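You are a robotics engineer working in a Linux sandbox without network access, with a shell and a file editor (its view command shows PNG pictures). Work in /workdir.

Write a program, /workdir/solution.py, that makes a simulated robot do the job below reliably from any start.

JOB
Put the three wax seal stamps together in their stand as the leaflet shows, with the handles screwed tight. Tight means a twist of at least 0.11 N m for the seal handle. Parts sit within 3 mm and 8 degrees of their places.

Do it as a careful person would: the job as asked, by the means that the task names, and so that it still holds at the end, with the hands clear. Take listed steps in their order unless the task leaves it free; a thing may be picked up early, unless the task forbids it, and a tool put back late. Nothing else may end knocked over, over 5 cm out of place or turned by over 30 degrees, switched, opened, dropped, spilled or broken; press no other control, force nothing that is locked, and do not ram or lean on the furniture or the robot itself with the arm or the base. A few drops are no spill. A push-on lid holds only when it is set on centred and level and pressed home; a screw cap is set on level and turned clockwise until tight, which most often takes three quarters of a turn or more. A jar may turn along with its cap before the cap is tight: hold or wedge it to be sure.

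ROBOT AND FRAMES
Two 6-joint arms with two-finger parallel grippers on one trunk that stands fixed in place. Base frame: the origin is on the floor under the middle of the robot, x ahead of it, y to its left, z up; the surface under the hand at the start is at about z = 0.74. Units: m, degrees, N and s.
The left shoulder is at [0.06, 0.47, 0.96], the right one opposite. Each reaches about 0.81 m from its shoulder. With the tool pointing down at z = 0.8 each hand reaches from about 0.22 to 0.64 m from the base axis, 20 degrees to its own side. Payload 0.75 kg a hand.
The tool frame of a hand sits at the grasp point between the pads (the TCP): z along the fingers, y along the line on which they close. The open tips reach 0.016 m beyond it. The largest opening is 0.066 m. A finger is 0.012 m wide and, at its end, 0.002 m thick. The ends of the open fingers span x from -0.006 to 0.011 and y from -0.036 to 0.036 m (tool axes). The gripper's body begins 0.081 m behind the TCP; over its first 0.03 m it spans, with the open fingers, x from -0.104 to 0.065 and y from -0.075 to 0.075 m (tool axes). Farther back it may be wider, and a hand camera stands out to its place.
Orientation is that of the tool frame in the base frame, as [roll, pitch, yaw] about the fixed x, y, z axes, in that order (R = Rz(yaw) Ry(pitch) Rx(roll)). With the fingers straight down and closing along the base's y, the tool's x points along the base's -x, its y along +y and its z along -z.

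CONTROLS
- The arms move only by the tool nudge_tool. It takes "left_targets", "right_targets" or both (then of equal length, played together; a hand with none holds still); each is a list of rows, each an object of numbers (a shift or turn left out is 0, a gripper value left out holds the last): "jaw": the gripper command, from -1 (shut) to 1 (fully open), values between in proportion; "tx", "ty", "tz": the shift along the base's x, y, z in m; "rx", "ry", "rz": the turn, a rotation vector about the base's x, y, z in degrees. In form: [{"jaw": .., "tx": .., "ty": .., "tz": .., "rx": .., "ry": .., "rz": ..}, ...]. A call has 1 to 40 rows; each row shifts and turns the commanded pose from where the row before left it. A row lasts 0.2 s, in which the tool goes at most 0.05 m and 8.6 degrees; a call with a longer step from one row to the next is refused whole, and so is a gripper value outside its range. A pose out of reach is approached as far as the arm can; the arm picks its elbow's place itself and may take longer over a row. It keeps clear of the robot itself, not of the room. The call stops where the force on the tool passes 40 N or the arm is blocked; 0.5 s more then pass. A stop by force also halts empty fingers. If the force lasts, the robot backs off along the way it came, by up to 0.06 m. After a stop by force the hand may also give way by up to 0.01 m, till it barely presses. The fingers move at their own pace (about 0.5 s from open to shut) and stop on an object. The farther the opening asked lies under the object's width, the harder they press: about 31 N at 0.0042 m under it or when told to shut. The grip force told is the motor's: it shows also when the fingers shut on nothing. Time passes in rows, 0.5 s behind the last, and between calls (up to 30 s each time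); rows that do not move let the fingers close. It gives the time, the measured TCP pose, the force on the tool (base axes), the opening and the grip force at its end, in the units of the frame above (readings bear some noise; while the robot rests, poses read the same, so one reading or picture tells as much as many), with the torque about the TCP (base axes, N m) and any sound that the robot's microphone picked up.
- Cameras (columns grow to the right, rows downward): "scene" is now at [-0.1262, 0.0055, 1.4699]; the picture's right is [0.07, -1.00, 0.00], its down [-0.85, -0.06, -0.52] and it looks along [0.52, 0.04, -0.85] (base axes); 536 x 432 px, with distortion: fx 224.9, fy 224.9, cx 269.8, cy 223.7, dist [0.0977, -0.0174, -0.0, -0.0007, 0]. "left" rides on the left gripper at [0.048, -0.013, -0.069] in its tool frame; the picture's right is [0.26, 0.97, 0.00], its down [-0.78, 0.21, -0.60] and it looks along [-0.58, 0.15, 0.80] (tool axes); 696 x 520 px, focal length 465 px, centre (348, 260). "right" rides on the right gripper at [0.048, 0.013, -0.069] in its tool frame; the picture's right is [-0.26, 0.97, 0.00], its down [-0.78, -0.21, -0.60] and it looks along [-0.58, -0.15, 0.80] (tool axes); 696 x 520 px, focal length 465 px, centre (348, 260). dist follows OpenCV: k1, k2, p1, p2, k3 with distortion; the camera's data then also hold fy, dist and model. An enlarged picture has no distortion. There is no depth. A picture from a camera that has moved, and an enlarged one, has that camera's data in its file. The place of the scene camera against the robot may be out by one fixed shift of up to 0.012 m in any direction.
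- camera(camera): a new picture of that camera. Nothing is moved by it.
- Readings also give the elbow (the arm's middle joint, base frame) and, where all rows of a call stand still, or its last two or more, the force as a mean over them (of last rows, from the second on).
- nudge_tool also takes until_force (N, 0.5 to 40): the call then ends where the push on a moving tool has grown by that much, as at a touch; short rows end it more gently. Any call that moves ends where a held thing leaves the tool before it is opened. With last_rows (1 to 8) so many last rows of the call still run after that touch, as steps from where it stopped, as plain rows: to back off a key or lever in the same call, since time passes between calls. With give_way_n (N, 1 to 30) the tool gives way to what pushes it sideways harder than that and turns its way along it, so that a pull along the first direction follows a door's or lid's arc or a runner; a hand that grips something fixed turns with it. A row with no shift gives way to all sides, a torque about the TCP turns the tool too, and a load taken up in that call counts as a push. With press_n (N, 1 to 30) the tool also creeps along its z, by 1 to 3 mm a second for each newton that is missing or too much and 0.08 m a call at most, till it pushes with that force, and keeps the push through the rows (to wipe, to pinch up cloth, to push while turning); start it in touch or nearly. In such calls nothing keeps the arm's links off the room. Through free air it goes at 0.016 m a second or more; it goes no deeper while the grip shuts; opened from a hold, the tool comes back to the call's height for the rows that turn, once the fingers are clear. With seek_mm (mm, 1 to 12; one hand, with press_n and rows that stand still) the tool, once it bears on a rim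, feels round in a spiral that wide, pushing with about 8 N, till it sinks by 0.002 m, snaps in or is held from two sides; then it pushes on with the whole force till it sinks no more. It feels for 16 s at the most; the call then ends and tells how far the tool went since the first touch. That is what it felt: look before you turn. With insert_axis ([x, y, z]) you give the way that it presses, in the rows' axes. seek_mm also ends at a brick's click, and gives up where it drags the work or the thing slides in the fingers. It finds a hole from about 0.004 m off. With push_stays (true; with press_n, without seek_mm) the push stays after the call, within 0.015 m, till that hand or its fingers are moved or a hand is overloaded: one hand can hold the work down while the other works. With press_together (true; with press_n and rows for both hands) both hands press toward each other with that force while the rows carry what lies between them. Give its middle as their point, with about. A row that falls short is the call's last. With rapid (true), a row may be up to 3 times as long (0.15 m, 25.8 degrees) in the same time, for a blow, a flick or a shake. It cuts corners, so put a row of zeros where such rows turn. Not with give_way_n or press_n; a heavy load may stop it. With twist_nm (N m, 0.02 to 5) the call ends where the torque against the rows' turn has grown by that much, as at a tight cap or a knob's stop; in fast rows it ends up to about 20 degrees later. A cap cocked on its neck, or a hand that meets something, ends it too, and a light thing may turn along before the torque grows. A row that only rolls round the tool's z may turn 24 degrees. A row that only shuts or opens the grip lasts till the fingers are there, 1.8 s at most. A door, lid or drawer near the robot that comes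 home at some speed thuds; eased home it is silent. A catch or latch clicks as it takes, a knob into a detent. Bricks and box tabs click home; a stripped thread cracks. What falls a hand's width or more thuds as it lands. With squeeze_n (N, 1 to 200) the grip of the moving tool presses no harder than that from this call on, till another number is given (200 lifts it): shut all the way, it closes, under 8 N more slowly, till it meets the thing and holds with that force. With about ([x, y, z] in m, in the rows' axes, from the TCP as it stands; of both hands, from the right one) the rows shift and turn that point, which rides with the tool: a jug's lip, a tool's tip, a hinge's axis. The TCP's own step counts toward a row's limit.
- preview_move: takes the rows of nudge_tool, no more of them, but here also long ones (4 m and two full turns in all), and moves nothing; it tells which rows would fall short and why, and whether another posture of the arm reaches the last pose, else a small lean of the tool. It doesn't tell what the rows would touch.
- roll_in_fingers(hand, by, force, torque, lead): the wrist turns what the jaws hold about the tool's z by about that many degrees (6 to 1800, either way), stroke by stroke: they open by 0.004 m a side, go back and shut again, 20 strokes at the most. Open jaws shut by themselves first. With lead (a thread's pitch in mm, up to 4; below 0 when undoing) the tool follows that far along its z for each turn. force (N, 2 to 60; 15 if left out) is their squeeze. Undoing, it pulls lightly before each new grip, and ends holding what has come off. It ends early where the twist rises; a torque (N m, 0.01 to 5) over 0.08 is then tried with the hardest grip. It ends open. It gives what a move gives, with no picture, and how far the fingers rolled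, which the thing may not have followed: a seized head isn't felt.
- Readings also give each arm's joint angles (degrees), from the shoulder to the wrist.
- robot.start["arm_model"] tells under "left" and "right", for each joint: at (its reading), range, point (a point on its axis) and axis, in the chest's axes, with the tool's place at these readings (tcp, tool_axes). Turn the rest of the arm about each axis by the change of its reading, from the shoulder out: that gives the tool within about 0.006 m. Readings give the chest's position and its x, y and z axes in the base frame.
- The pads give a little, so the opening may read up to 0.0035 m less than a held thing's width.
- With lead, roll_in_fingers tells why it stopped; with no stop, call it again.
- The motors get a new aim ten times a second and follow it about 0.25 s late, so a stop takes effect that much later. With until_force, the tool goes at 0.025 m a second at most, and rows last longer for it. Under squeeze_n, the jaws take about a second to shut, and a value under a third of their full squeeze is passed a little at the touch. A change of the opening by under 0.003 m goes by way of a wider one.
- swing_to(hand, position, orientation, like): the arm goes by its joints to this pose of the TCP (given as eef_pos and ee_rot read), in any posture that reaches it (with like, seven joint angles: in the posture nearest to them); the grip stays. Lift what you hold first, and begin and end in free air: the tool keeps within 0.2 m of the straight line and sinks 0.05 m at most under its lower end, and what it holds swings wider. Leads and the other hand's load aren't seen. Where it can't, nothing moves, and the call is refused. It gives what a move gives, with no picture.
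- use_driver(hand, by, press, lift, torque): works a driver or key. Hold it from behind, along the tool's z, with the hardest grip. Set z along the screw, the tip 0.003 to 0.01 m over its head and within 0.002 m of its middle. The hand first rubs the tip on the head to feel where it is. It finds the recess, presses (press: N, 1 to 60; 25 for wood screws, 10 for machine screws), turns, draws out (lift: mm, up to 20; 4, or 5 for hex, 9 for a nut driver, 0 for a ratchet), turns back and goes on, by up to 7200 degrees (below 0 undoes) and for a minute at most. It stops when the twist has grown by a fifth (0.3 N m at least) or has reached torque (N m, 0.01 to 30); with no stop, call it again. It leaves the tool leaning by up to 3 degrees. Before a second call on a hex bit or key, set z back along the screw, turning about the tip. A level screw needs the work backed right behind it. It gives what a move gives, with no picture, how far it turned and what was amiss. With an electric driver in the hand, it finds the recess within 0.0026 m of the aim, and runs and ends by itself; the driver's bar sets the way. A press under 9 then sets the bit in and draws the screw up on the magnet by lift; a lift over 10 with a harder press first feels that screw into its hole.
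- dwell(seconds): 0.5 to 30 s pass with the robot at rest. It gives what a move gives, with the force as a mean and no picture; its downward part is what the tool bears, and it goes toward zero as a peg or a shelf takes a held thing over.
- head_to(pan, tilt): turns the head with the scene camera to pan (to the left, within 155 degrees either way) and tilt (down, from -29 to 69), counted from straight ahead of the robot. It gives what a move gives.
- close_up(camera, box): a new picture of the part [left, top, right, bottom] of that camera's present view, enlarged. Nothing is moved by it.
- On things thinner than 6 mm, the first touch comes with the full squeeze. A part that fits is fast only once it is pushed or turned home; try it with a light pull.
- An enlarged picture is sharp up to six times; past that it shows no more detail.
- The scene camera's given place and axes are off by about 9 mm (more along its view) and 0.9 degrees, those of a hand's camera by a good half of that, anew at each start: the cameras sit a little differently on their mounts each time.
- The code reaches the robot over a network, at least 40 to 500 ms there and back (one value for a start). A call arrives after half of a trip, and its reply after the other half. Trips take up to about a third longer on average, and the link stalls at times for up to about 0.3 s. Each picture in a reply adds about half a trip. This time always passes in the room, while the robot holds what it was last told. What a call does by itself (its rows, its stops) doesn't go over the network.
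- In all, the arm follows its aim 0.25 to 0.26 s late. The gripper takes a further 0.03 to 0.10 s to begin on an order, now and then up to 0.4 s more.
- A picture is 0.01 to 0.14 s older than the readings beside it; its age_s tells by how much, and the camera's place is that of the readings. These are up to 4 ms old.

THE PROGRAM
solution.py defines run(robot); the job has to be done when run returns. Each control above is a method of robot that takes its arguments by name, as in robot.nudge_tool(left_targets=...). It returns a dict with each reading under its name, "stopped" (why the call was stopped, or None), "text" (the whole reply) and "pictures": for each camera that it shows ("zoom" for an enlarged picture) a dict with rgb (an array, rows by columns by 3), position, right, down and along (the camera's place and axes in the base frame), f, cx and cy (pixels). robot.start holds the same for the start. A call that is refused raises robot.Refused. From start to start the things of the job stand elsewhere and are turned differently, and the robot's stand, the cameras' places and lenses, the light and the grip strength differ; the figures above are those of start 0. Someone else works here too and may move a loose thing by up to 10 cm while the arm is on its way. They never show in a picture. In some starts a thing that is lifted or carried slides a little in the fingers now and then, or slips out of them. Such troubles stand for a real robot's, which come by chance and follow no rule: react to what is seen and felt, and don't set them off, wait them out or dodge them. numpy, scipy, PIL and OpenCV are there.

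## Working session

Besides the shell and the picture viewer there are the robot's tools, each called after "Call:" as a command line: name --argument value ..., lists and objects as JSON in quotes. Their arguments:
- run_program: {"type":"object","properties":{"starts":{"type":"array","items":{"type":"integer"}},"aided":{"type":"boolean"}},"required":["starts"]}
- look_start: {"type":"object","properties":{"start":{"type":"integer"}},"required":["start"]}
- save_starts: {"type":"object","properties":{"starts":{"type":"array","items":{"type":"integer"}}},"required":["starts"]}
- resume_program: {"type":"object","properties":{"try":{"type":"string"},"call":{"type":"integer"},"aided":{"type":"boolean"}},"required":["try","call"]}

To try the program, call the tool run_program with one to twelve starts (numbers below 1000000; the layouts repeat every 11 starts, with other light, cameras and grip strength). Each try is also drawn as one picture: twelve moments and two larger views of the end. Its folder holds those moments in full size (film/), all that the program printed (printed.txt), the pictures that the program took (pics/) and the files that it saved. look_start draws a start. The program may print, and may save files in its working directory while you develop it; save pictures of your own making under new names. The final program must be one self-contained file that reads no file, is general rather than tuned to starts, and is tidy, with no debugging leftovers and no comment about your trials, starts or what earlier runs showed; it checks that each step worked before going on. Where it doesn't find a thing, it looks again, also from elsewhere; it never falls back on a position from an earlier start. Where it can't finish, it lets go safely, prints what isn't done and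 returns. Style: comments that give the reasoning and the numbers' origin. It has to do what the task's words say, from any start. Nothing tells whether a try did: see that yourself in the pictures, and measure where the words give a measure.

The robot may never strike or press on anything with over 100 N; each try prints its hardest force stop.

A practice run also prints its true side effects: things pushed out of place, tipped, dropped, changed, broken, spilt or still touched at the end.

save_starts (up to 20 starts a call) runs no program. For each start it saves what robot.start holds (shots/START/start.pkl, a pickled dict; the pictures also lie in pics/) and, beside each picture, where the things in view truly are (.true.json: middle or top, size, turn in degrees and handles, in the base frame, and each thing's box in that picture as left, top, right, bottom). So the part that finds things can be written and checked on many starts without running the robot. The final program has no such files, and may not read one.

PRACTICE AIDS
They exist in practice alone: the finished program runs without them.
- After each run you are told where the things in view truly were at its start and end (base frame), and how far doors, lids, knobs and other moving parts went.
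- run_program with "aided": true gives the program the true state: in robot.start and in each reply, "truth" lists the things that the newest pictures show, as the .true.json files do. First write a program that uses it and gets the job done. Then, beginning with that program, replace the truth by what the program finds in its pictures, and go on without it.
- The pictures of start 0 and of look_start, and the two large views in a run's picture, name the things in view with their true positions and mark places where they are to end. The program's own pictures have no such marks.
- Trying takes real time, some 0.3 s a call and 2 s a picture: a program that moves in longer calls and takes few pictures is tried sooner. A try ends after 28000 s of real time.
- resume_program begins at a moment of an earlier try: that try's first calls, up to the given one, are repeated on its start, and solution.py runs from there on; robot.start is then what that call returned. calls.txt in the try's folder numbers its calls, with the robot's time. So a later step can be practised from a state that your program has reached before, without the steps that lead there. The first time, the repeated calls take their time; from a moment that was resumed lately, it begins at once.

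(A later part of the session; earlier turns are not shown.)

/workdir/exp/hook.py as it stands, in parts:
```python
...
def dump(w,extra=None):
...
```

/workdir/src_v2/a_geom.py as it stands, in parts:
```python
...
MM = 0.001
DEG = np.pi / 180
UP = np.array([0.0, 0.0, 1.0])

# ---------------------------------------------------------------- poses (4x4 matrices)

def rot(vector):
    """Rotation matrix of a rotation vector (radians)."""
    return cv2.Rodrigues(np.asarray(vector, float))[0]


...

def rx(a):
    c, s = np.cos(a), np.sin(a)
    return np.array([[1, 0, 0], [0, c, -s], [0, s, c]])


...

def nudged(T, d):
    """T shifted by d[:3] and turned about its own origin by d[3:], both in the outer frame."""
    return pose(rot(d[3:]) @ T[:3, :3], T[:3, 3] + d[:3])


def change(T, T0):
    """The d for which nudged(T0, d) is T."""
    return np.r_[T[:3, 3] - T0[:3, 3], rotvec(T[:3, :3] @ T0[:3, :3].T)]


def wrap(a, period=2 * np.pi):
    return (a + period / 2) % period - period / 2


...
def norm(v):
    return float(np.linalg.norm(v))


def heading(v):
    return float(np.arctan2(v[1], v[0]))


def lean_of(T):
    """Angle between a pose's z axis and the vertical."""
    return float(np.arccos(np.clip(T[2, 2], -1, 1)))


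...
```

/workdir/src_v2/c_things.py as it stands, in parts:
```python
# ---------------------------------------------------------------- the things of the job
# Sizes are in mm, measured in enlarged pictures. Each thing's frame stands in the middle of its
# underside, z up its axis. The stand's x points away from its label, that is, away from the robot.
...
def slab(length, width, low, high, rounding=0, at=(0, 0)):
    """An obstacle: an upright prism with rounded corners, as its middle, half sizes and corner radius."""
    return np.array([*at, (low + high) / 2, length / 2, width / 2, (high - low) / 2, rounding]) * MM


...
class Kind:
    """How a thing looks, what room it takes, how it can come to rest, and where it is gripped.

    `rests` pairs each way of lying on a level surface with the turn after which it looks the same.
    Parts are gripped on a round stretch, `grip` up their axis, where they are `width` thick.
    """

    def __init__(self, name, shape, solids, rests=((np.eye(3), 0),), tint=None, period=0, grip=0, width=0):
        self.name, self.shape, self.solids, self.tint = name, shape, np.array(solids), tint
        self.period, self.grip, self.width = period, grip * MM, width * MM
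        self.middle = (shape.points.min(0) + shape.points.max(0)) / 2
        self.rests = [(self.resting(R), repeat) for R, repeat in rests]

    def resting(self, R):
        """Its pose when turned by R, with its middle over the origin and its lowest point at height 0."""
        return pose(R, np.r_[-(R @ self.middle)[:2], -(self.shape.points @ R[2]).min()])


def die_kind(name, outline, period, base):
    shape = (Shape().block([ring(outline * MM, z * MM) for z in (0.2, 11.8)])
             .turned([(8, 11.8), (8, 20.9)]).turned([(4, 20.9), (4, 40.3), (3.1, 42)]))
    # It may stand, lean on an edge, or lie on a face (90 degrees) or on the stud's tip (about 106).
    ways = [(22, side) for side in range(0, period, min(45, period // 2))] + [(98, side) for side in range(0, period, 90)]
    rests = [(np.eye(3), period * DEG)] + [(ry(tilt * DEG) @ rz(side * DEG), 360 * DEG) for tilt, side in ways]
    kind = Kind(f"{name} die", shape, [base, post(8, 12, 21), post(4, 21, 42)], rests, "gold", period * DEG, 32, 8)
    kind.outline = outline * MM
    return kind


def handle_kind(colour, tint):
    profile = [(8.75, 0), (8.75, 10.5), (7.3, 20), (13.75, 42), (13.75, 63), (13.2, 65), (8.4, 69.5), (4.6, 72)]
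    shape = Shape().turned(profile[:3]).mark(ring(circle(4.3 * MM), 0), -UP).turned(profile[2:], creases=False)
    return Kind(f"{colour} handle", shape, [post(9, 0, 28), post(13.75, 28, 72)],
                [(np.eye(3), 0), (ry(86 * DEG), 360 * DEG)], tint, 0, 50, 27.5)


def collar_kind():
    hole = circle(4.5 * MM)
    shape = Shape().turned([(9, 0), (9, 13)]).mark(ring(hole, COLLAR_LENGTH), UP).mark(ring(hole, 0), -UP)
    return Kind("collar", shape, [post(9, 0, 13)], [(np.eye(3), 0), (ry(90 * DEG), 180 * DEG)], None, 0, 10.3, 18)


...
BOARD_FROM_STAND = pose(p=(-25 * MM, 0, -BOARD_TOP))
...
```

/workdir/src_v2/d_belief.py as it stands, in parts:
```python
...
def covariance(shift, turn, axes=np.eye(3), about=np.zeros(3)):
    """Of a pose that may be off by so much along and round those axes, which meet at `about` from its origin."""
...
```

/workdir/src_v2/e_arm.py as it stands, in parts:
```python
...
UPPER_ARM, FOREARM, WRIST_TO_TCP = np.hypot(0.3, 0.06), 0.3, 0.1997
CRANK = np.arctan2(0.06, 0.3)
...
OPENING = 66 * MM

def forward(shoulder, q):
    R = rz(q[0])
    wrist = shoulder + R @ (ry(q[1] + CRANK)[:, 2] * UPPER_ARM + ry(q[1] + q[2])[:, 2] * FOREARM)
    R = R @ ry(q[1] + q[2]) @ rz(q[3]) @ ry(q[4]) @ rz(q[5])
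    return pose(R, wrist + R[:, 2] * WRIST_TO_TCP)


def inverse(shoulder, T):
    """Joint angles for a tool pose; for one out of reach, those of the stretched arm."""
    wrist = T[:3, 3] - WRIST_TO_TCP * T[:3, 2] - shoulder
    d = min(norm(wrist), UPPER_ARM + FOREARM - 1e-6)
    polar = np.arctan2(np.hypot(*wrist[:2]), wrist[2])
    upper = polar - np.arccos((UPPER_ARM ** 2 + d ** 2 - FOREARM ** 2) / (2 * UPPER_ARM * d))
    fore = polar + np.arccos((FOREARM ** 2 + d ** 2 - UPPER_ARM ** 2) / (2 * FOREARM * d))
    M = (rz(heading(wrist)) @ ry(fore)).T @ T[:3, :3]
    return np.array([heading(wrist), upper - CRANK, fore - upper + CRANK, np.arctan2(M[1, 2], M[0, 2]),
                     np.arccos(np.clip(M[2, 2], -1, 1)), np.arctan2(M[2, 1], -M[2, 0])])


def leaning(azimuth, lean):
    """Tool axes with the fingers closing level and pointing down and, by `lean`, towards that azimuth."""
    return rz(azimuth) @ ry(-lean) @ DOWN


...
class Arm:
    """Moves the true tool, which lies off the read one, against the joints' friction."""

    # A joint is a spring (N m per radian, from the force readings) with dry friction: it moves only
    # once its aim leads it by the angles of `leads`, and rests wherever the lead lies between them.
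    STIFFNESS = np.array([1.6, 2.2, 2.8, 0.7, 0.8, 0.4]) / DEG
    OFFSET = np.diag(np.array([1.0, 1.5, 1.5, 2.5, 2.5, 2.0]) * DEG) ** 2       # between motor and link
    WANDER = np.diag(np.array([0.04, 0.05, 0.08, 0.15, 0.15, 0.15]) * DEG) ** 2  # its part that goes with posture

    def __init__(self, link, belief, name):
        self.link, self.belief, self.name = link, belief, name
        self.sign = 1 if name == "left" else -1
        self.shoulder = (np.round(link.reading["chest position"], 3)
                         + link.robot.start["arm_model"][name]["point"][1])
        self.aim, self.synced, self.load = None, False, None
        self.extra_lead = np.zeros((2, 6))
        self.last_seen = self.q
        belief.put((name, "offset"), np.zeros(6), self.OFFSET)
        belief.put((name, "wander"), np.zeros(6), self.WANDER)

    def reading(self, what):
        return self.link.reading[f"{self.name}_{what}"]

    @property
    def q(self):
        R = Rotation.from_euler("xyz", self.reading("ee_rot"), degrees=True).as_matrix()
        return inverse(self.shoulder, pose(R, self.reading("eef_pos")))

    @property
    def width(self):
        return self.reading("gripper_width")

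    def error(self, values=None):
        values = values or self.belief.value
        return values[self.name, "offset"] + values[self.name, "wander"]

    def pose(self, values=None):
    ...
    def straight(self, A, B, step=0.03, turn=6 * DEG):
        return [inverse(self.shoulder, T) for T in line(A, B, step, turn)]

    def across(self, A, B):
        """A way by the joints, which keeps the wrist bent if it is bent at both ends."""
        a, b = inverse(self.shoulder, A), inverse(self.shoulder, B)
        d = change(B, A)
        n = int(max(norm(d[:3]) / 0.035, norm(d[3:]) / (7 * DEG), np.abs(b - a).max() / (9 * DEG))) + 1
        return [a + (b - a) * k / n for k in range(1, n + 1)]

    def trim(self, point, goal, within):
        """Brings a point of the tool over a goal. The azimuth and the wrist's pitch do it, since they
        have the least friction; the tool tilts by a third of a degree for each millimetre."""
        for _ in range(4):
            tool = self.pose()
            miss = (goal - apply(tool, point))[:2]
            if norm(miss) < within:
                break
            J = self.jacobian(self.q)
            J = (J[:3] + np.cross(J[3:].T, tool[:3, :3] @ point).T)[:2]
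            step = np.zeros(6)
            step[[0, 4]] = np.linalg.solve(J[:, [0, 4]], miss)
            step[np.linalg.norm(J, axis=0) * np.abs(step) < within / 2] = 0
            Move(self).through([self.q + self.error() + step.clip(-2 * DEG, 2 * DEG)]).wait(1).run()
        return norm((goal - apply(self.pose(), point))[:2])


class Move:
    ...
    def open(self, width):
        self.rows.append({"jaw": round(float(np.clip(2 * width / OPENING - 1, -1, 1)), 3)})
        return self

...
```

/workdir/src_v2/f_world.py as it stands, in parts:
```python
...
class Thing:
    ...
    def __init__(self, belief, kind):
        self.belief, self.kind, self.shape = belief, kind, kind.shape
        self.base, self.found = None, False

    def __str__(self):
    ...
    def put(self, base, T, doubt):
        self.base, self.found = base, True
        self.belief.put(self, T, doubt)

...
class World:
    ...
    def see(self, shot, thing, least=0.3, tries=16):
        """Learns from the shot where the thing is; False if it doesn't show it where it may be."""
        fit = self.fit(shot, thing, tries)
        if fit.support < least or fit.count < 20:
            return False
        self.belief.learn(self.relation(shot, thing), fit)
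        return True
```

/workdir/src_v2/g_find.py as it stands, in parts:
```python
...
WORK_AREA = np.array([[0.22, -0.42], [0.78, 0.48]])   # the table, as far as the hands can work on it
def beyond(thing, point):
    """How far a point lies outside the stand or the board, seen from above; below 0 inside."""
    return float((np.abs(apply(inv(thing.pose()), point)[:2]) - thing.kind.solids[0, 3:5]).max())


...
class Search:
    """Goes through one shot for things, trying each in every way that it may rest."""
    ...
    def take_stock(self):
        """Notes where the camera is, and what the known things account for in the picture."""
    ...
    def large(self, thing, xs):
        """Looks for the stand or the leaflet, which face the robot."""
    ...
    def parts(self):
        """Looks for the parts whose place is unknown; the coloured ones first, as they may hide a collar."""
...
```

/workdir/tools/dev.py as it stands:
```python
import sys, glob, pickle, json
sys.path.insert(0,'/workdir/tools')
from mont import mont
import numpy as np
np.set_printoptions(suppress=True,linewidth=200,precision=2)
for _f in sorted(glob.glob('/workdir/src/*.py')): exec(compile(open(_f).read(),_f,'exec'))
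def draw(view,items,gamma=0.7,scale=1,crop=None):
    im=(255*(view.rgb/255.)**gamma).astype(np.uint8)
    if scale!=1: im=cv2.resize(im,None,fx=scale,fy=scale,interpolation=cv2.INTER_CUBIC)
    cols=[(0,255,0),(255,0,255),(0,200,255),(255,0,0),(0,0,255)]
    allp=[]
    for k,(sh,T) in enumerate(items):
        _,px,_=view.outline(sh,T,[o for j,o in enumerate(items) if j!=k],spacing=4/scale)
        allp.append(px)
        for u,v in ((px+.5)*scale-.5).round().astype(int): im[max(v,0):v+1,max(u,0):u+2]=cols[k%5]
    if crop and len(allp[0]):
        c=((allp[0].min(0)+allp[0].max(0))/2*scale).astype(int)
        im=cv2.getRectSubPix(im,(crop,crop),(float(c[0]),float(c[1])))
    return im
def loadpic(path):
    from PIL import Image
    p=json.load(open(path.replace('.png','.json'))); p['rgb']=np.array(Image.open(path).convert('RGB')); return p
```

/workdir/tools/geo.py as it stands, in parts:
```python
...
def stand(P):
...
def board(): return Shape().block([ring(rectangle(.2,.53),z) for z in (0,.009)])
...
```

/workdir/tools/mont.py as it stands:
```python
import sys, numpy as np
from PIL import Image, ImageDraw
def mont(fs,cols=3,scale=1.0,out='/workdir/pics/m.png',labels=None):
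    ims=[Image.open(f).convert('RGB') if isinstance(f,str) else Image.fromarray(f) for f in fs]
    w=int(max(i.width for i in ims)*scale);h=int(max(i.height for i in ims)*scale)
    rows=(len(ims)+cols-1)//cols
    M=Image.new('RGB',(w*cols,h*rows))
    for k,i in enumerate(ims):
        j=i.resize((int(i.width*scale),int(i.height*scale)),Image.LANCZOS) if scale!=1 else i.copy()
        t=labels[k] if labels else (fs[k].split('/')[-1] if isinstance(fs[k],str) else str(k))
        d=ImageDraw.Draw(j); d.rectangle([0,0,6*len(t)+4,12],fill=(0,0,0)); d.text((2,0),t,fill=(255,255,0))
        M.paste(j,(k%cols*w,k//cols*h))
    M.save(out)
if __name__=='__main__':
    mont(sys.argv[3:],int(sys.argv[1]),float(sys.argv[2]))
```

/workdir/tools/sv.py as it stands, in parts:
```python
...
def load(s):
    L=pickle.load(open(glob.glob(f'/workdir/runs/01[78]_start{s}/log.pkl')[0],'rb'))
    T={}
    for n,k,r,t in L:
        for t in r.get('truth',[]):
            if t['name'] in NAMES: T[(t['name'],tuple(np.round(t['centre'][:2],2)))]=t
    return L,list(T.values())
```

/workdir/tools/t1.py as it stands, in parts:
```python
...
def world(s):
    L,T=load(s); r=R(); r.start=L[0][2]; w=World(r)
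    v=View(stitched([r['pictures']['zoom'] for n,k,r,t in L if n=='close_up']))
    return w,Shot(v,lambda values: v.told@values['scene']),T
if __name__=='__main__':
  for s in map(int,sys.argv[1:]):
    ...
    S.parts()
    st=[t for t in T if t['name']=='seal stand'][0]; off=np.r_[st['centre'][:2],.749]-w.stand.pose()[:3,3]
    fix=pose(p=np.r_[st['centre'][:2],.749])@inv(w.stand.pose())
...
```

```bash
cd /workdir; python3 - <<'E'
import re
p='src/a_geom.py'; s=open(p).read()
old=s[s.index('def rx(a):'):s.index('def nudged')]
new='''def turn_about(axis, angle):
    """Rotation matrices about x, y or z (0, 1, 2), one for each angle given."""
    i, j = (axis + 1) % 3, (axis + 2) % 3
    R = np.zeros(np.shape(angle) + (3, 3))
    R[..., axis, axis] = 1
    R[..., i, i] = R[..., j, j] = np.cos(angle)
    R[..., j, i], R[..., i, j] = np.sin(angle), -np.sin(angle)
    return R


def ry(angle):
    return turn_about(1, angle)


def rz(angle):
    return turn_about(2, angle)


def pose(R=np.eye(3), p=(0, 0, 0)):
    T = np.zeros(np.broadcast_shapes(np.shape(R)[:-2], np.shape(p)[:-1]) + (4, 4))
    T[..., :3, :3], T[..., :3, 3], T[..., 3, 3] = R, p, 1
    return T


def inv(T):
    return pose(T[:3, :3].T, -T[:3, :3].T @ T[:3, 3])


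def apply(T, points):
    return np.asarray(points) @ T[:3, :3].T + T[:3, 3]


def shifted(T, d):
    return pose(T[..., :3, :3], T[..., :3, 3] + d)


def backed(T, distance):
    """T drawn back along its own z."""
    return shifted(T, -distance * T[..., :3, 2])


'''
s=s.replace(old,new).replace("# ---------------------------------------------------------------- poses (4x4 matrices)","# ---------------------------------------------------------------- poses (4x4 matrices, or arrays of them)")
open(p,'w').write(s)

p='src/e_arm.py'; s=open(p).read()
old=s[s.index('def forward'):s.index('def leaning')]
new='''def forward(shoulder, q):
    q = np.moveaxis(q, -1, 0)
    azimuth, forearm = rz(q[0]), ry(q[1] + q[2])
    wrist = azimuth @ (UPPER_ARM * ry(q[1] + CRANK) + FOREARM * forearm)
    R = azimuth @ forearm @ rz(q[3]) @ ry(q[4]) @ rz(q[5])
    return pose(R, shoulder + wrist[..., 2] + WRIST_TO_TCP * R[..., 2])


def inverse(shoulder, T):
    """Joint angles for a tool pose; for one out of reach, those of the stretched arm."""
    x, y, z = np.moveaxis(backed(T, WRIST_TO_TCP)[..., :3, 3] - shoulder, -1, 0)
    d = np.sqrt(x ** 2 + y ** 2 + z ** 2).clip(0.05, UPPER_ARM + FOREARM - 1e-6)
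    azimuth, polar = np.arctan2(y, x), np.arctan2(np.hypot(x, y), z)
    upper = polar - np.arccos((UPPER_ARM ** 2 + d ** 2 - FOREARM ** 2) / (2 * UPPER_ARM * d))
    fore = polar + np.arccos((FOREARM ** 2 + d ** 2 - UPPER_ARM ** 2) / (2 * FOREARM * d))
    M = np.moveaxis(ry(-fore) @ rz(-azimuth) @ T[..., :3, :3], (-2, -1), (0, 1))
    return np.stack([azimuth, upper - CRANK, fore - upper + CRANK, np.arctan2(M[1, 2], M[0, 2]),
                     np.arccos(M[2, 2].clip(-1, 1)), np.arctan2(M[2, 1], -M[2, 0])], -1)


'''
s=s.replace(old,new)
open(p,'w').write(s)
E
python3 - <<'E'
import sys; sys.path.insert(0,'/workdir/tools')
from dev import *
import time
sh=np.array([.06,.47,.96]); q=np.array([-40,15,83,10,60,30])*DEG
T=forward(sh,q); print(T,inverse(sh,T)/DEG)
t=time.time()
for i in range(1000): forward(sh,q)
print(time.time()-t); t=time.time()
for i in range(1000): inverse(sh,T)
print(time.time()-t)
Q=q+np.random.randn(5,7,6)*.1; print(np.abs(inverse(sh,forward(sh,Q))-Q).max())
E
grep -n "rx(" src/*.py
```

```text
[[-0.24  0.89  0.39  0.47]
 [ 0.94  0.31 -0.13  0.17]
 [-0.23  0.33 -0.91  1.01]
 [ 0.    0.    0.    1.  ]] [-40.  15.  83.  10.  60.  30.]
0.042128562927246094
0.0459589958190918
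1.1102230246251565e-15
```

```bash
cd /workdir; cat exp/e9.py; cat > src/h_plan.py <<'E'


# ---------------------------------------------------------------- room for the hand

PAD = np.array([3, 0, 11]) * MM   # the middle of the fingers' pads, in the tool frame
APPROACH = 45 * MM                # how far the open hand comes and goes along its fingers
SPARE = 16 * MM                   # how much wider than a part the fingers open

# The stand lies beyond the reach of a hand that points straight down, so the hand leans. All its
# poses are taken from this grid of azimuths and leans, in which the fingers close level.
STEP = 7.5 * DEG
AZIMUTHS = np.arange(48) * STEP
LEANS = np.arange(-55, 76, 5) * DEG
GRID = leaning(AZIMUTHS[:, None], LEANS)

# Costs are in points: 1 is a mild drawback, as of a joint near its limit or a near miss.
TRANSFER = 3.0   # for setting a part down and picking it up again
BLOCKED = 6.0    # for a loose part that has to be moved away first


def gripping(point, axes=GRID):
    return pose(axes, point - axes @ PAD)


def hand_balls(arm, opening):
    """The hand as balls in the tool frame: middle, radius, and the gap that is comfortable there."""
    balls = [(x, y, -95, 16) for x in (-14, 14) for y in np.linspace(-62, 62, 7)]   # the fingers' rail
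    balls += [(54, -14.5 * arm.sign, -78, 13), (36, -13 * arm.sign, -88, 8),        # the camera on its stalk
              (-85, 0, -115, 30), (-50, 0, -115, 22),                               # the block opposite
              (0, 0, -125, 40), (0, 0, -165, 42), (0, 0, -200, 50)]                 # motor and wrist
    sections = np.array([(-81, -27, 27, 0, 42), (-60, -29, 23, 4, 36), (-25, -16.6, 16.4, 4, 20.4), (16.8, -1.7, 8.3, 0, 1.6)])
    for z in (16.8, 11, 4, -4, -13, -25, -37, -49, -61, -72):
        x0, x1, y0, y1 = (np.interp(z, sections[:, 0], column) for column in sections.T[1:])
        skin = [(x, y1) for x in np.linspace(x0, x1, int((x1 - x0) / 9) + 2)]
        skin += itertools.product((x0, x1), (y0, (y0 + y1) / 2))
        balls += [(x, side * (y + opening / MM / 2), z, 0) for x, y in skin for side in (1, -1)]
    balls = np.array(balls) * MM
    # The fingertips' place is known best, as the camera watches them.
    return np.c_[balls, np.minimum(2 * MM + 0.12 * np.linalg.norm(balls[:, :3] - PAD, axis=1), 15 * MM)]


def sweeps(costs):
    """From the costs round a ring of azimuths (last axis), by how many steps the hand can turn clockwise."""
    able = np.array([np.roll(costs < 5, k, -1) for k in range(17)])
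    return np.logical_and.accumulate(able).sum(0) - 1


class Room:
    """What stands in the hands' way."""

    def __init__(self, world, without=None):
        self.table = world.table
        self.obstacles = {thing: (thing.kind.solids, thing.pose()) for thing in world.things
                          if thing is not without and thing.base not in world.arms}
        self.movable = [part for part in world.parts if part.loose]

    def add_hand(self, arm):
        self.obstacles[arm] = np.array([slab(70, 110, -80, 20), slab(175, 155, -150, -65, at=(-20, 0)),
                                        slab(100, 100, -250, -150)]), arm.pose()
        return self

    def leeway(self, tools, balls):
        """For each obstacle and tool pose, the least gap as a share of the comfortable one, at most 1."""
        flat = tools.reshape(-1, 4, 4)
        points = balls[:, :3] @ flat[:, :3, :3].swapaxes(1, 2) + flat[:, None, :3, 3]
        radius, comfort = balls[:, 3], balls[:, 4]
        floor = self.table + 25 * MM * (points[..., 0] < WORK_AREA[0, 0])   # the robot's own plate
        shares = {"table": ((points[..., 2] - floor - radius) / comfort).min(1)}
        low, high = points.min(0) - (radius + comfort)[:, None], points.max(0) + (radius + comfort)[:, None]
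        for owner, (solids, T) in self.obstacles.items():
            for solid in solids:
                middle, extent = apply(T, solid[:3]), np.abs(T[:3, :3]) @ solid[3:6]
                near = ((low < middle + extent) & (high > middle - extent)).all(1)
                if near.any():
                    x, y, z = np.moveaxis(np.abs((points[:, near] - middle) @ T[:3, :3]) - solid[3:6], -1, 0)
                    beside = np.hypot((x + solid[6]).clip(0), (y + solid[6]).clip(0)) - solid[6]
                    gap = np.hypot(beside.clip(0), z.clip(0)) - radius[near]
                    shares[owner] = np.minimum(shares.get(owner, 1), (gap / comfort[near]).min(1))
        return {owner: share.clip(0, 1).reshape(tools.shape[:-2]) for owner, share in shares.items()}

    def crowding(self, arm, tools, opening, approach=APPROACH):
        """What each obstacle adds to the cost of coming to these tool poses."""
        way = backed(tools[..., None, :, :], approach * np.array([[0], [0.5], [1]]))
        return {owner: np.where(share.min(-1) > 0.3, 4 * (1 - share.min(-1)) ** 2, BLOCKED if owner in self.movable else np.inf)
                for owner, share in self.leeway(way, hand_balls(arm, opening)).items()}

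    def costs(self, arm, tools, opening, approach=APPROACH):
        """The cost of coming to each tool pose along the fingers, and of rising from it."""
        cost = np.array(arm.strain(tools) + 0.2 * arm.strain(backed(tools, approach))
                        + 0.2 * arm.strain(arm.raised(tools, approach)))
        able = np.isfinite(cost)
        if able.any():
            cost[able] += sum(self.crowding(arm, tools[able], opening, approach).values())
        return cost

    def route(self, arm, goal):
        """Legs up, across and down to the goal, as low as clears everything by 2 cm: what slips falls less."""
        balls = hand_balls(arm, arm.width)[:, :4]
        if arm.load:
            points = np.unique((apply(arm.load.local, arm.load.shape.points) / (5 * MM)).round(), axis=0) * 5 * MM
            balls = np.vstack([balls, np.c_[points, np.zeros(len(points))]])
        balls = np.c_[balls, np.full(len(balls), 20 * MM)]
        start, routes = arm.pose(), []
        for height in max(start[2, 3], goal[2, 3]) + np.arange(16) * 15 * MM:
            a, b = (inverse(arm.shoulder, arm.raised(T, height - T[2, 3])).clip(*Arm.RANGE) for T in (start, goal))
            way = forward(arm.shoulder, np.linspace(a, b, 2 * len(arm.between(a, b)) + 1))
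            routes.append((min(share.min() for share in self.leeway(way, balls).values()), a, b))
            if routes[-1][0] == 1:
                break
        _, a, b = max(routes, key=lambda route: route[0])
        corners = [inverse(arm.shoulder, start), a, b, inverse(arm.shoulder, goal)]
        return [arm.between(a, b) for a, b in zip(corners, corners[1:]) if np.abs(a - b).max() > 0.1 * DEG]

    def viewpoint(self, arm, target, azimuth, lean, distance=0.25):
        """A tool pose from which the hand's camera looks at the target, about as wished; None if there is none."""
        tools = pose(GRID, target - GRID @ apply(arm.told_mount, UP * distance))
        cost = (self.costs(arm, tools, OPENING, 0) + (wrap(AZIMUTHS[:, None] - azimuth) / (25 * DEG)) ** 2
                + ((LEANS - lean) / (20 * DEG)) ** 2)
        balls = hand_balls(arm, OPENING)
        balls[:, 4] = 30 * MM
        able = np.isfinite(cost)
        if able.any():
            cost[able] += np.where(np.min(list(self.leeway(tools[able], balls).values()), 0) < 1, np.inf, 0)
        return tools[cheapest(cost)] if np.isfinite(cost.min()) else None

    def spots(self, avoid):
        """A few free places on the table between the robot and the board, where both arms work at ease."""
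        places = np.array([(x, y, self.table) for x in np.arange(0.27, 0.42, 0.02) for y in np.arange(-0.3, 0.31, 0.02)])
        worth = -2 * np.abs(places[:, 1])
        for owner, share in self.leeway(pose(p=places), np.array([[0, 0, 5 * MM, 0, 0.1]])).items():
            if owner != "table":
                worth -= np.where(share < 0.45, np.inf, 2 * (1 - share) ** 2)
        for point in avoid:
            worth[np.linalg.norm((places - point)[:, :2], axis=1) < 0.14] -= 10
        spots = []
        while len(spots) < 5 and np.isfinite(worth.max()):
            spots.append(places[worth.argmax()])
            worth[np.linalg.norm(places - spots[-1], axis=1) < 0.07] = -np.inf
        return np.array(spots)


def cheapest(costs):
    return np.unravel_index(np.argmin(costs), costs.shape)


# ---------------------------------------------------------------- planning a part's way to its seat

class Seat:
    """A part's place in the finished set: `local` on its base, which the part meets `entry` above there."""

    def __init__(self, parts, stand, below, local, entry, threaded=False):
        self.parts, self.kind, self.stand, self.below = parts, parts[0].kind, stand, below
        self.local, self.entry, self.threaded = pose(p=local), entry, threaded
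        self.part, self.done, self.tries = None, False, 0

    @property
    def die(self):
        """The seat of the die that carries this one."""
        return self.below.die if self.below else self

    @property
    def base(self):
        return self.die.part if self.below else self.stand

    def pose(self, values=None):
        return (self.base.pose(values) if self.base else self.die.pose(values)) @ self.local


def grip_point(kind, T):
    """Where the pads meet a part; on a lying one, high enough to keep the fingertips off the ground."""
    point = apply(T, UP * kind.grip)
    point[2] = max(point[2], apply(T, kind.shape.points)[:, 2].min() + 10 * MM)
    return point


class Plan:
    """The next grip on a part, chosen by the cost of all that has to follow.

    The lean of the fingers against the part's axis stays while it is held. Where no one grip suits
    both its present place and its seat, it is stood on a free spot and gripped again. A lying part is
    stood up by a change of lean, after being laid down nearer if that is needed.
    Tables of costs are indexed by spot, arm, azimuth and lean.
    """

    def __init__(self, world, part, seat, aside=False, avoid=()):
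        self.part, self.kind, self.seat, self.arms = part, part.kind, seat, world.arms
        self.room, self.opening = Room(world, part), part.kind.width + SPARE
        self.spots = self.room.spots([seat.pose()[:3, 3], *avoid])
        self.period = max(1, round(self.kind.period / STEP))
        T = part.pose()
        self.lying, self.direct = lean_of(T) > 60 * DEG, lean_of(T) < 5 * DEG and not aside

        seating = self.table(seat.pose(), heading(seat.pose()[:3, 0]))
        seating += self.cramped(seating.swapaxes(1, 2)).swapaxes(1, 2)
        seating = seating.reshape(2, -1, self.period, len(LEANS)).min(1)[:, np.arange(48) % self.period]
        upright = np.array([self.table(pose(p=spot)) for spot in self.spots])
        self.from_upright = TRANSFER + np.stack([(np.roll(upright, -yaw, 2) + seating).min((1, 2, 3)) for yaw in range(48)], 1)
        self.standing = (upright.min(2) + self.from_upright.min(1)[:, None, None]).min(0)

        first = heading(T[:3, 0] if lean_of(T) < 5 * DEG else -T[:3, 2])
        axis = rz(-first) @ T[:3, 2]
        after = self.standing_up(axis)
        if self.direct:
            after = np.minimum(after, seating)
        if self.lying:
            self.rest = self.kind.resting(rz(-first) @ T[:3, :3])
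            lying = np.array([self.table(shifted(self.rest, spot)) for spot in self.spots])
            self.from_lying = TRANSFER + np.stack([(lying + self.standing_up(rz(yaw) @ axis) + self.askew(rz(yaw) @ axis)).min((1, 2, 3))
                                                   for yaw in AZIMUTHS], 1)
            laying = [(np.roll(lying, -side, 2) + self.from_lying[:, None, :, None]).min((0, 2)) for side in (0, 24)]
            after = np.minimum(after, np.where(np.cos(AZIMUTHS[:, None]) > 0, *(cost[:, None] for cost in laying)))
        costs = self.table(T, first) + self.askew(axis) + after
        for arm, axes in part.failed_grips:
            costs[self.arms.index(arm)] += 2 * np.exp(10 * (np.sum(rz(first) @ GRID * axes, (2, 3)) - 3))
        arm, azimuth, lean = cheapest(costs)
        self.cost, self.arm, self.axes = costs.min(), self.arms[arm], rz(first) @ GRID[azimuth, lean]

    def table(self, T, first=0.0):
        """The cost of each arm's grips on the part at T. At a middling lean the camera sees most."""
        tools = gripping(grip_point(self.kind, T), rz(first) @ GRID)
        return np.array([self.room.costs(arm, tools, self.opening) for arm in self.arms]) + ((LEANS - 25 * DEG) / (50 * DEG)) ** 2

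    def cramped(self, ring):
        """The cost of too little room to start a handle on its thread."""
        return np.interp(sweeps(ring) * STEP / DEG, (30, 45, 90), (20, 2, 0)) * self.seat.threaded

    @staticmethod
    def slant(axis):
        """Each grip's lean against a part's axis."""
        return wrap(LEANS + np.arctan2(axis[0] * np.cos(AZIMUTHS) + axis[1] * np.sin(AZIMUTHS), axis[2])[:, None])

    def askew(self, axis):
        """The cost of fingers that don't close square to the axis, or that meet a die's base."""
        off = np.arcsin(np.abs(GRID[..., 1] @ axis))
        return np.where((off < 25 * DEG) & (np.abs(self.slant(axis)) < self.kind.slant), (off / (10 * DEG)) ** 2, np.inf)

    def standing_up(self, axis):
        """The cost that follows each grip if the part is stood on a spot, if need be a little tilted."""
        tilt = (self.slant(axis)[..., None] - LEANS) / max(self.kind.sway, 2.6 * DEG)
        cost = (self.standing[:, None, None] + np.where(np.abs(tilt) <= 1, tilt ** 2 * (self.kind.sway > 0), np.inf)).min(-1)
        return np.where(np.abs(GRID[..., 1] @ axis) < np.sin(8 * DEG), cost, np.inf)

    def grip(self):
        return gripping(grip_point(self.kind, self.part.pose()), self.axes)

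    def destination(self, local):
        """For the part held at `local`: where to put it, and whether that is its seat; None if nowhere."""
        yaws, options = pose(rz(AZIMUTHS), self.spots[:, None]), []
        for share in (0, -0.5, 0.5, -1, 1) if self.kind.sway else (0,):
            options.append((yaws @ self.kind.resting(rot(local[1, :3] * share * self.kind.sway)), self.from_upright + share ** 2))
        if self.lying:
            options.append((yaws @ self.rest, self.from_lying))
        if self.direct:
            options.append((self.seat.pose() @ pose(rz(AZIMUTHS[::self.period])), 0))
        best = np.inf, None, False
        for targets, later in options:
            cost, seated = self.room.costs(self.arm, targets @ inv(local), self.opening), targets.ndim == 3
            cost += self.cramped(cost) if seated else np.minimum(later, 100)
            if cost.min() < best[0]:
                best = cost.min(), targets[cheapest(cost)], seated
        return best[1:]

    def blockers(self):
        """The loose parts in the way of the grip, or of putting the part down."""
        grip = self.grip()
        local = inv(grip) @ self.part.pose()
        target = self.destination(local)[0]
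        tools = np.array([grip] if target is None else [grip, target @ inv(local)])
        return [owner for owner, cost in self.room.crowding(self.arm, tools, self.opening).items() if cost.max() == BLOCKED]
E
python3 - <<'E'
p='/workdir/src/e_arm.py'; s=open(p).read()
s=s.replace('''    WANDER = np.diag(np.array([0.04, 0.05, 0.08, 0.15, 0.15, 0.15]) * DEG) ** 2  # its part that goes with posture
''','''    WANDER = np.diag(np.array([0.04, 0.05, 0.08, 0.15, 0.15, 0.15]) * DEG) ** 2  # its part that goes with posture
    # Within the joints' own ranges, but the elbow stays bent by 23 degrees: straighter than that, its
    # friction reads as the 40 N that stop a move. The wrist stays bent too, or its rolls would race.
    RANGE = np.array([[-170, -98, CRANK / DEG + 23, -150, 12, -165], [170, 64, 165, 150, 120, 165]]) * DEG
''')
old=s[s.index('    def across(self'):s.index('    def trim(')]
new='''    def between(self, a, b):
        """A way by the joints, which keeps the wrist bent if it is bent at both ends."""
        d = change(forward(self.shoulder, b), forward(self.shoulder, a))
        n = int(max(norm(d[:3]) / 0.035, norm(d[3:]) / (7 * DEG), np.abs(b - a).max() / (9 * DEG))) + 1
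        return np.linspace(a, b, n + 1)[1:]

    def raised(self, T, by):
        """T lifted, and drawn in where that would stretch an arm that is nearly straight."""
        wrist = backed(T, WRIST_TO_TCP)[..., :3, 3] - self.shoulder
        before, after = (np.linalg.norm(v, axis=-1, keepdims=True) for v in (wrist, wrist + UP * by))
        return shifted(T, (wrist + UP * by) * np.minimum(1, before.clip(0.56) / after) - wrist)

    def strain(self, tools):
        """A cost that grows from 0 as a tool pose brings a joint near the end of its range; infinite beyond."""
        q = inverse(self.shoulder, tools) - self.error()
        left = np.minimum(q - self.RANGE[0], self.RANGE[1] - q)
        nearness = (1 - left / (np.array([10, 10, 17, 60, 18, 60]) * DEG)).clip(0)
        return np.where(left > 0, [1, 1, 4, 1, 2, 1] * nearness ** 2, np.inf).sum(-1)

'''
s=s.replace(old,new)
open(p,'w').write(s)

p='/workdir/src/c_things.py'; s=open(p).read()
s=s.replace('''    Parts are gripped on a round stretch, `grip` up their axis, where they are `width` thick.
    """

    def __init__(self, name, shape, solids, rests=((np.eye(3), 0),), tint=None, period=0, grip=0, width=0):
        self.name, self.shape, self.solids, self.tint = name, shape, np.array(solids), tint
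        self.period, self.grip, self.width = period, grip * MM, width * MM
''','''    Parts are gripped on a round stretch, `grip` up their axis, where they are `width` thick, by fingers
    that lean up to `slant` against that axis. Let go with a tilt of `sway`, a part rights itself.
    """

    def __init__(self, name, shape, solids, rests=((np.eye(3), 0),), tint=None, period=0, grip=0, width=0, slant=180, sway=0):
        self.name, self.shape, self.solids, self.tint = name, shape, np.array(solids), tint
        self.period, self.grip, self.width = period * DEG, grip * MM, width * MM
        self.slant, self.sway = slant * DEG, sway * DEG
''')
s=s.replace('''rests, "gold", period * DEG, 32, 8)''','''rests, "gold", period,
                grip=32, width=8, slant=95, sway=20)''')
s=s.replace('''tint, 0, 50, 27.5)''','''tint, grip=50, width=27.5)''')
s=s.replace('''180 * DEG)], None, 0, 10.3, 18)''','''180 * DEG)],
                grip=10.3, width=18, sway=24)''')
open(p,'w').write(s)

p='/workdir/src/f_world.py'; s=open(p).read()
s=s.replace('''        self.base, self.found = None, False
''','''        self.base, self.found, self.failed_grips = None, False, []
''')
s=s.replace('''    @property
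    def local(self):''','''    @property
    def loose(self):
        return self.found and self.base is None

    @property
    def local(self):''')
open(p,'w').write(s)
E
cat > tools/p1.py <<'E'
import sys,time; sys.path.insert(0,'/workdir/tools')
from t1 import *
import os
def layout(s):
    f=f'/workdir/tools/lay{s}.pkl'
    if not os.path.exists(f):
        w,shot,T=world(s)
        S=Search(w,shot); S.large(w.stand,(.5,.62))
        w.board.put(w.stand,BOARD_FROM_STAND,covariance([.001,.001,.0002],np.array([.05,.05,.4])*DEG)); ok=w.see(shot,w.board)
        S.take_stock(); S.large(w.leaflet,(.75,.85)); S.parts()
        st=[t for t in T if t['name']=='seal stand'][0]
        fix=pose(p=np.r_[st['centre'][:2],.749])@inv(w.stand.pose())
        start={k:v for k,v in w.link.robot.start.items() if k not in('pictures','truth')}
        start['pictures']={k:dict(v,rgb=np.zeros((8,8,3),np.uint8)) for k,v in w.link.robot.start['pictures'].items()}
        pickle.dump((start,[fix@t.pose() for t in [w.stand,w.board,w.leaflet]+w.parts]),open(f,'wb'))
    return pickle.load(open(f,'rb'))
if __name__=='__main__':
    for s in map(int,sys.argv[1:]): layout(s)
E
(python3 tools/p1.py 22 23 24 25 26 27 &  python3 tools/p1.py 28 29 30 31 32; wait); ls tools/*.pkl
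```

```text
def main(robot):
    w=World(robot)
    for a in w.arms: a.swing(pose(DOWN,(.3,a.sign*.42,.98)))
    w.link.call('head_to',pan=0,tilt=48)
    p=w.link.call('camera',camera='scene')['pictures']['scene']
    R=np.array([p['right'],p['down'],p['along']])
    P=np.array([(x,y,z) for x in(.22,.76) for y in(-.42,.48) for z in(.74,.82)])
    px=cv2.projectPoints((P-p['position'])@R.T,np.zeros(3),np.zeros(3),np.array([[p['f'],0,p['cx']],[0,p['fy'],p['cy']],[0,0,1]]),np.array(p['dist'],float))[0][:,0]
    lo,hi=px.min(0),px.max(0); say(lo,hi,p['f'])
    c=(lo+hi)/2
    for j in (-.5,.5):
        for i in (-1,0,1):
            u,v=c+[i*86,j*68]
            w.picture('scene',[u-45,v-36,u+45,v+36])
    w.link.call('nudge_tool',left_targets=[{'jaw':-1},{},{}],right_targets=[{'jaw':-1},{},{}])
    print([a.reading('grip_force') for a in w.arms],[a.width for a in w.arms],w.link.reading['time'])
tools/lay22.pkl
tools/lay23.pkl
tools/lay24.pkl
tools/lay25.pkl
tools/lay26.pkl
tools/lay27.pkl
tools/lay28.pkl
tools/lay29.pkl
tools/lay30.pkl
tools/lay31.pkl
tools/lay32.pkl
```

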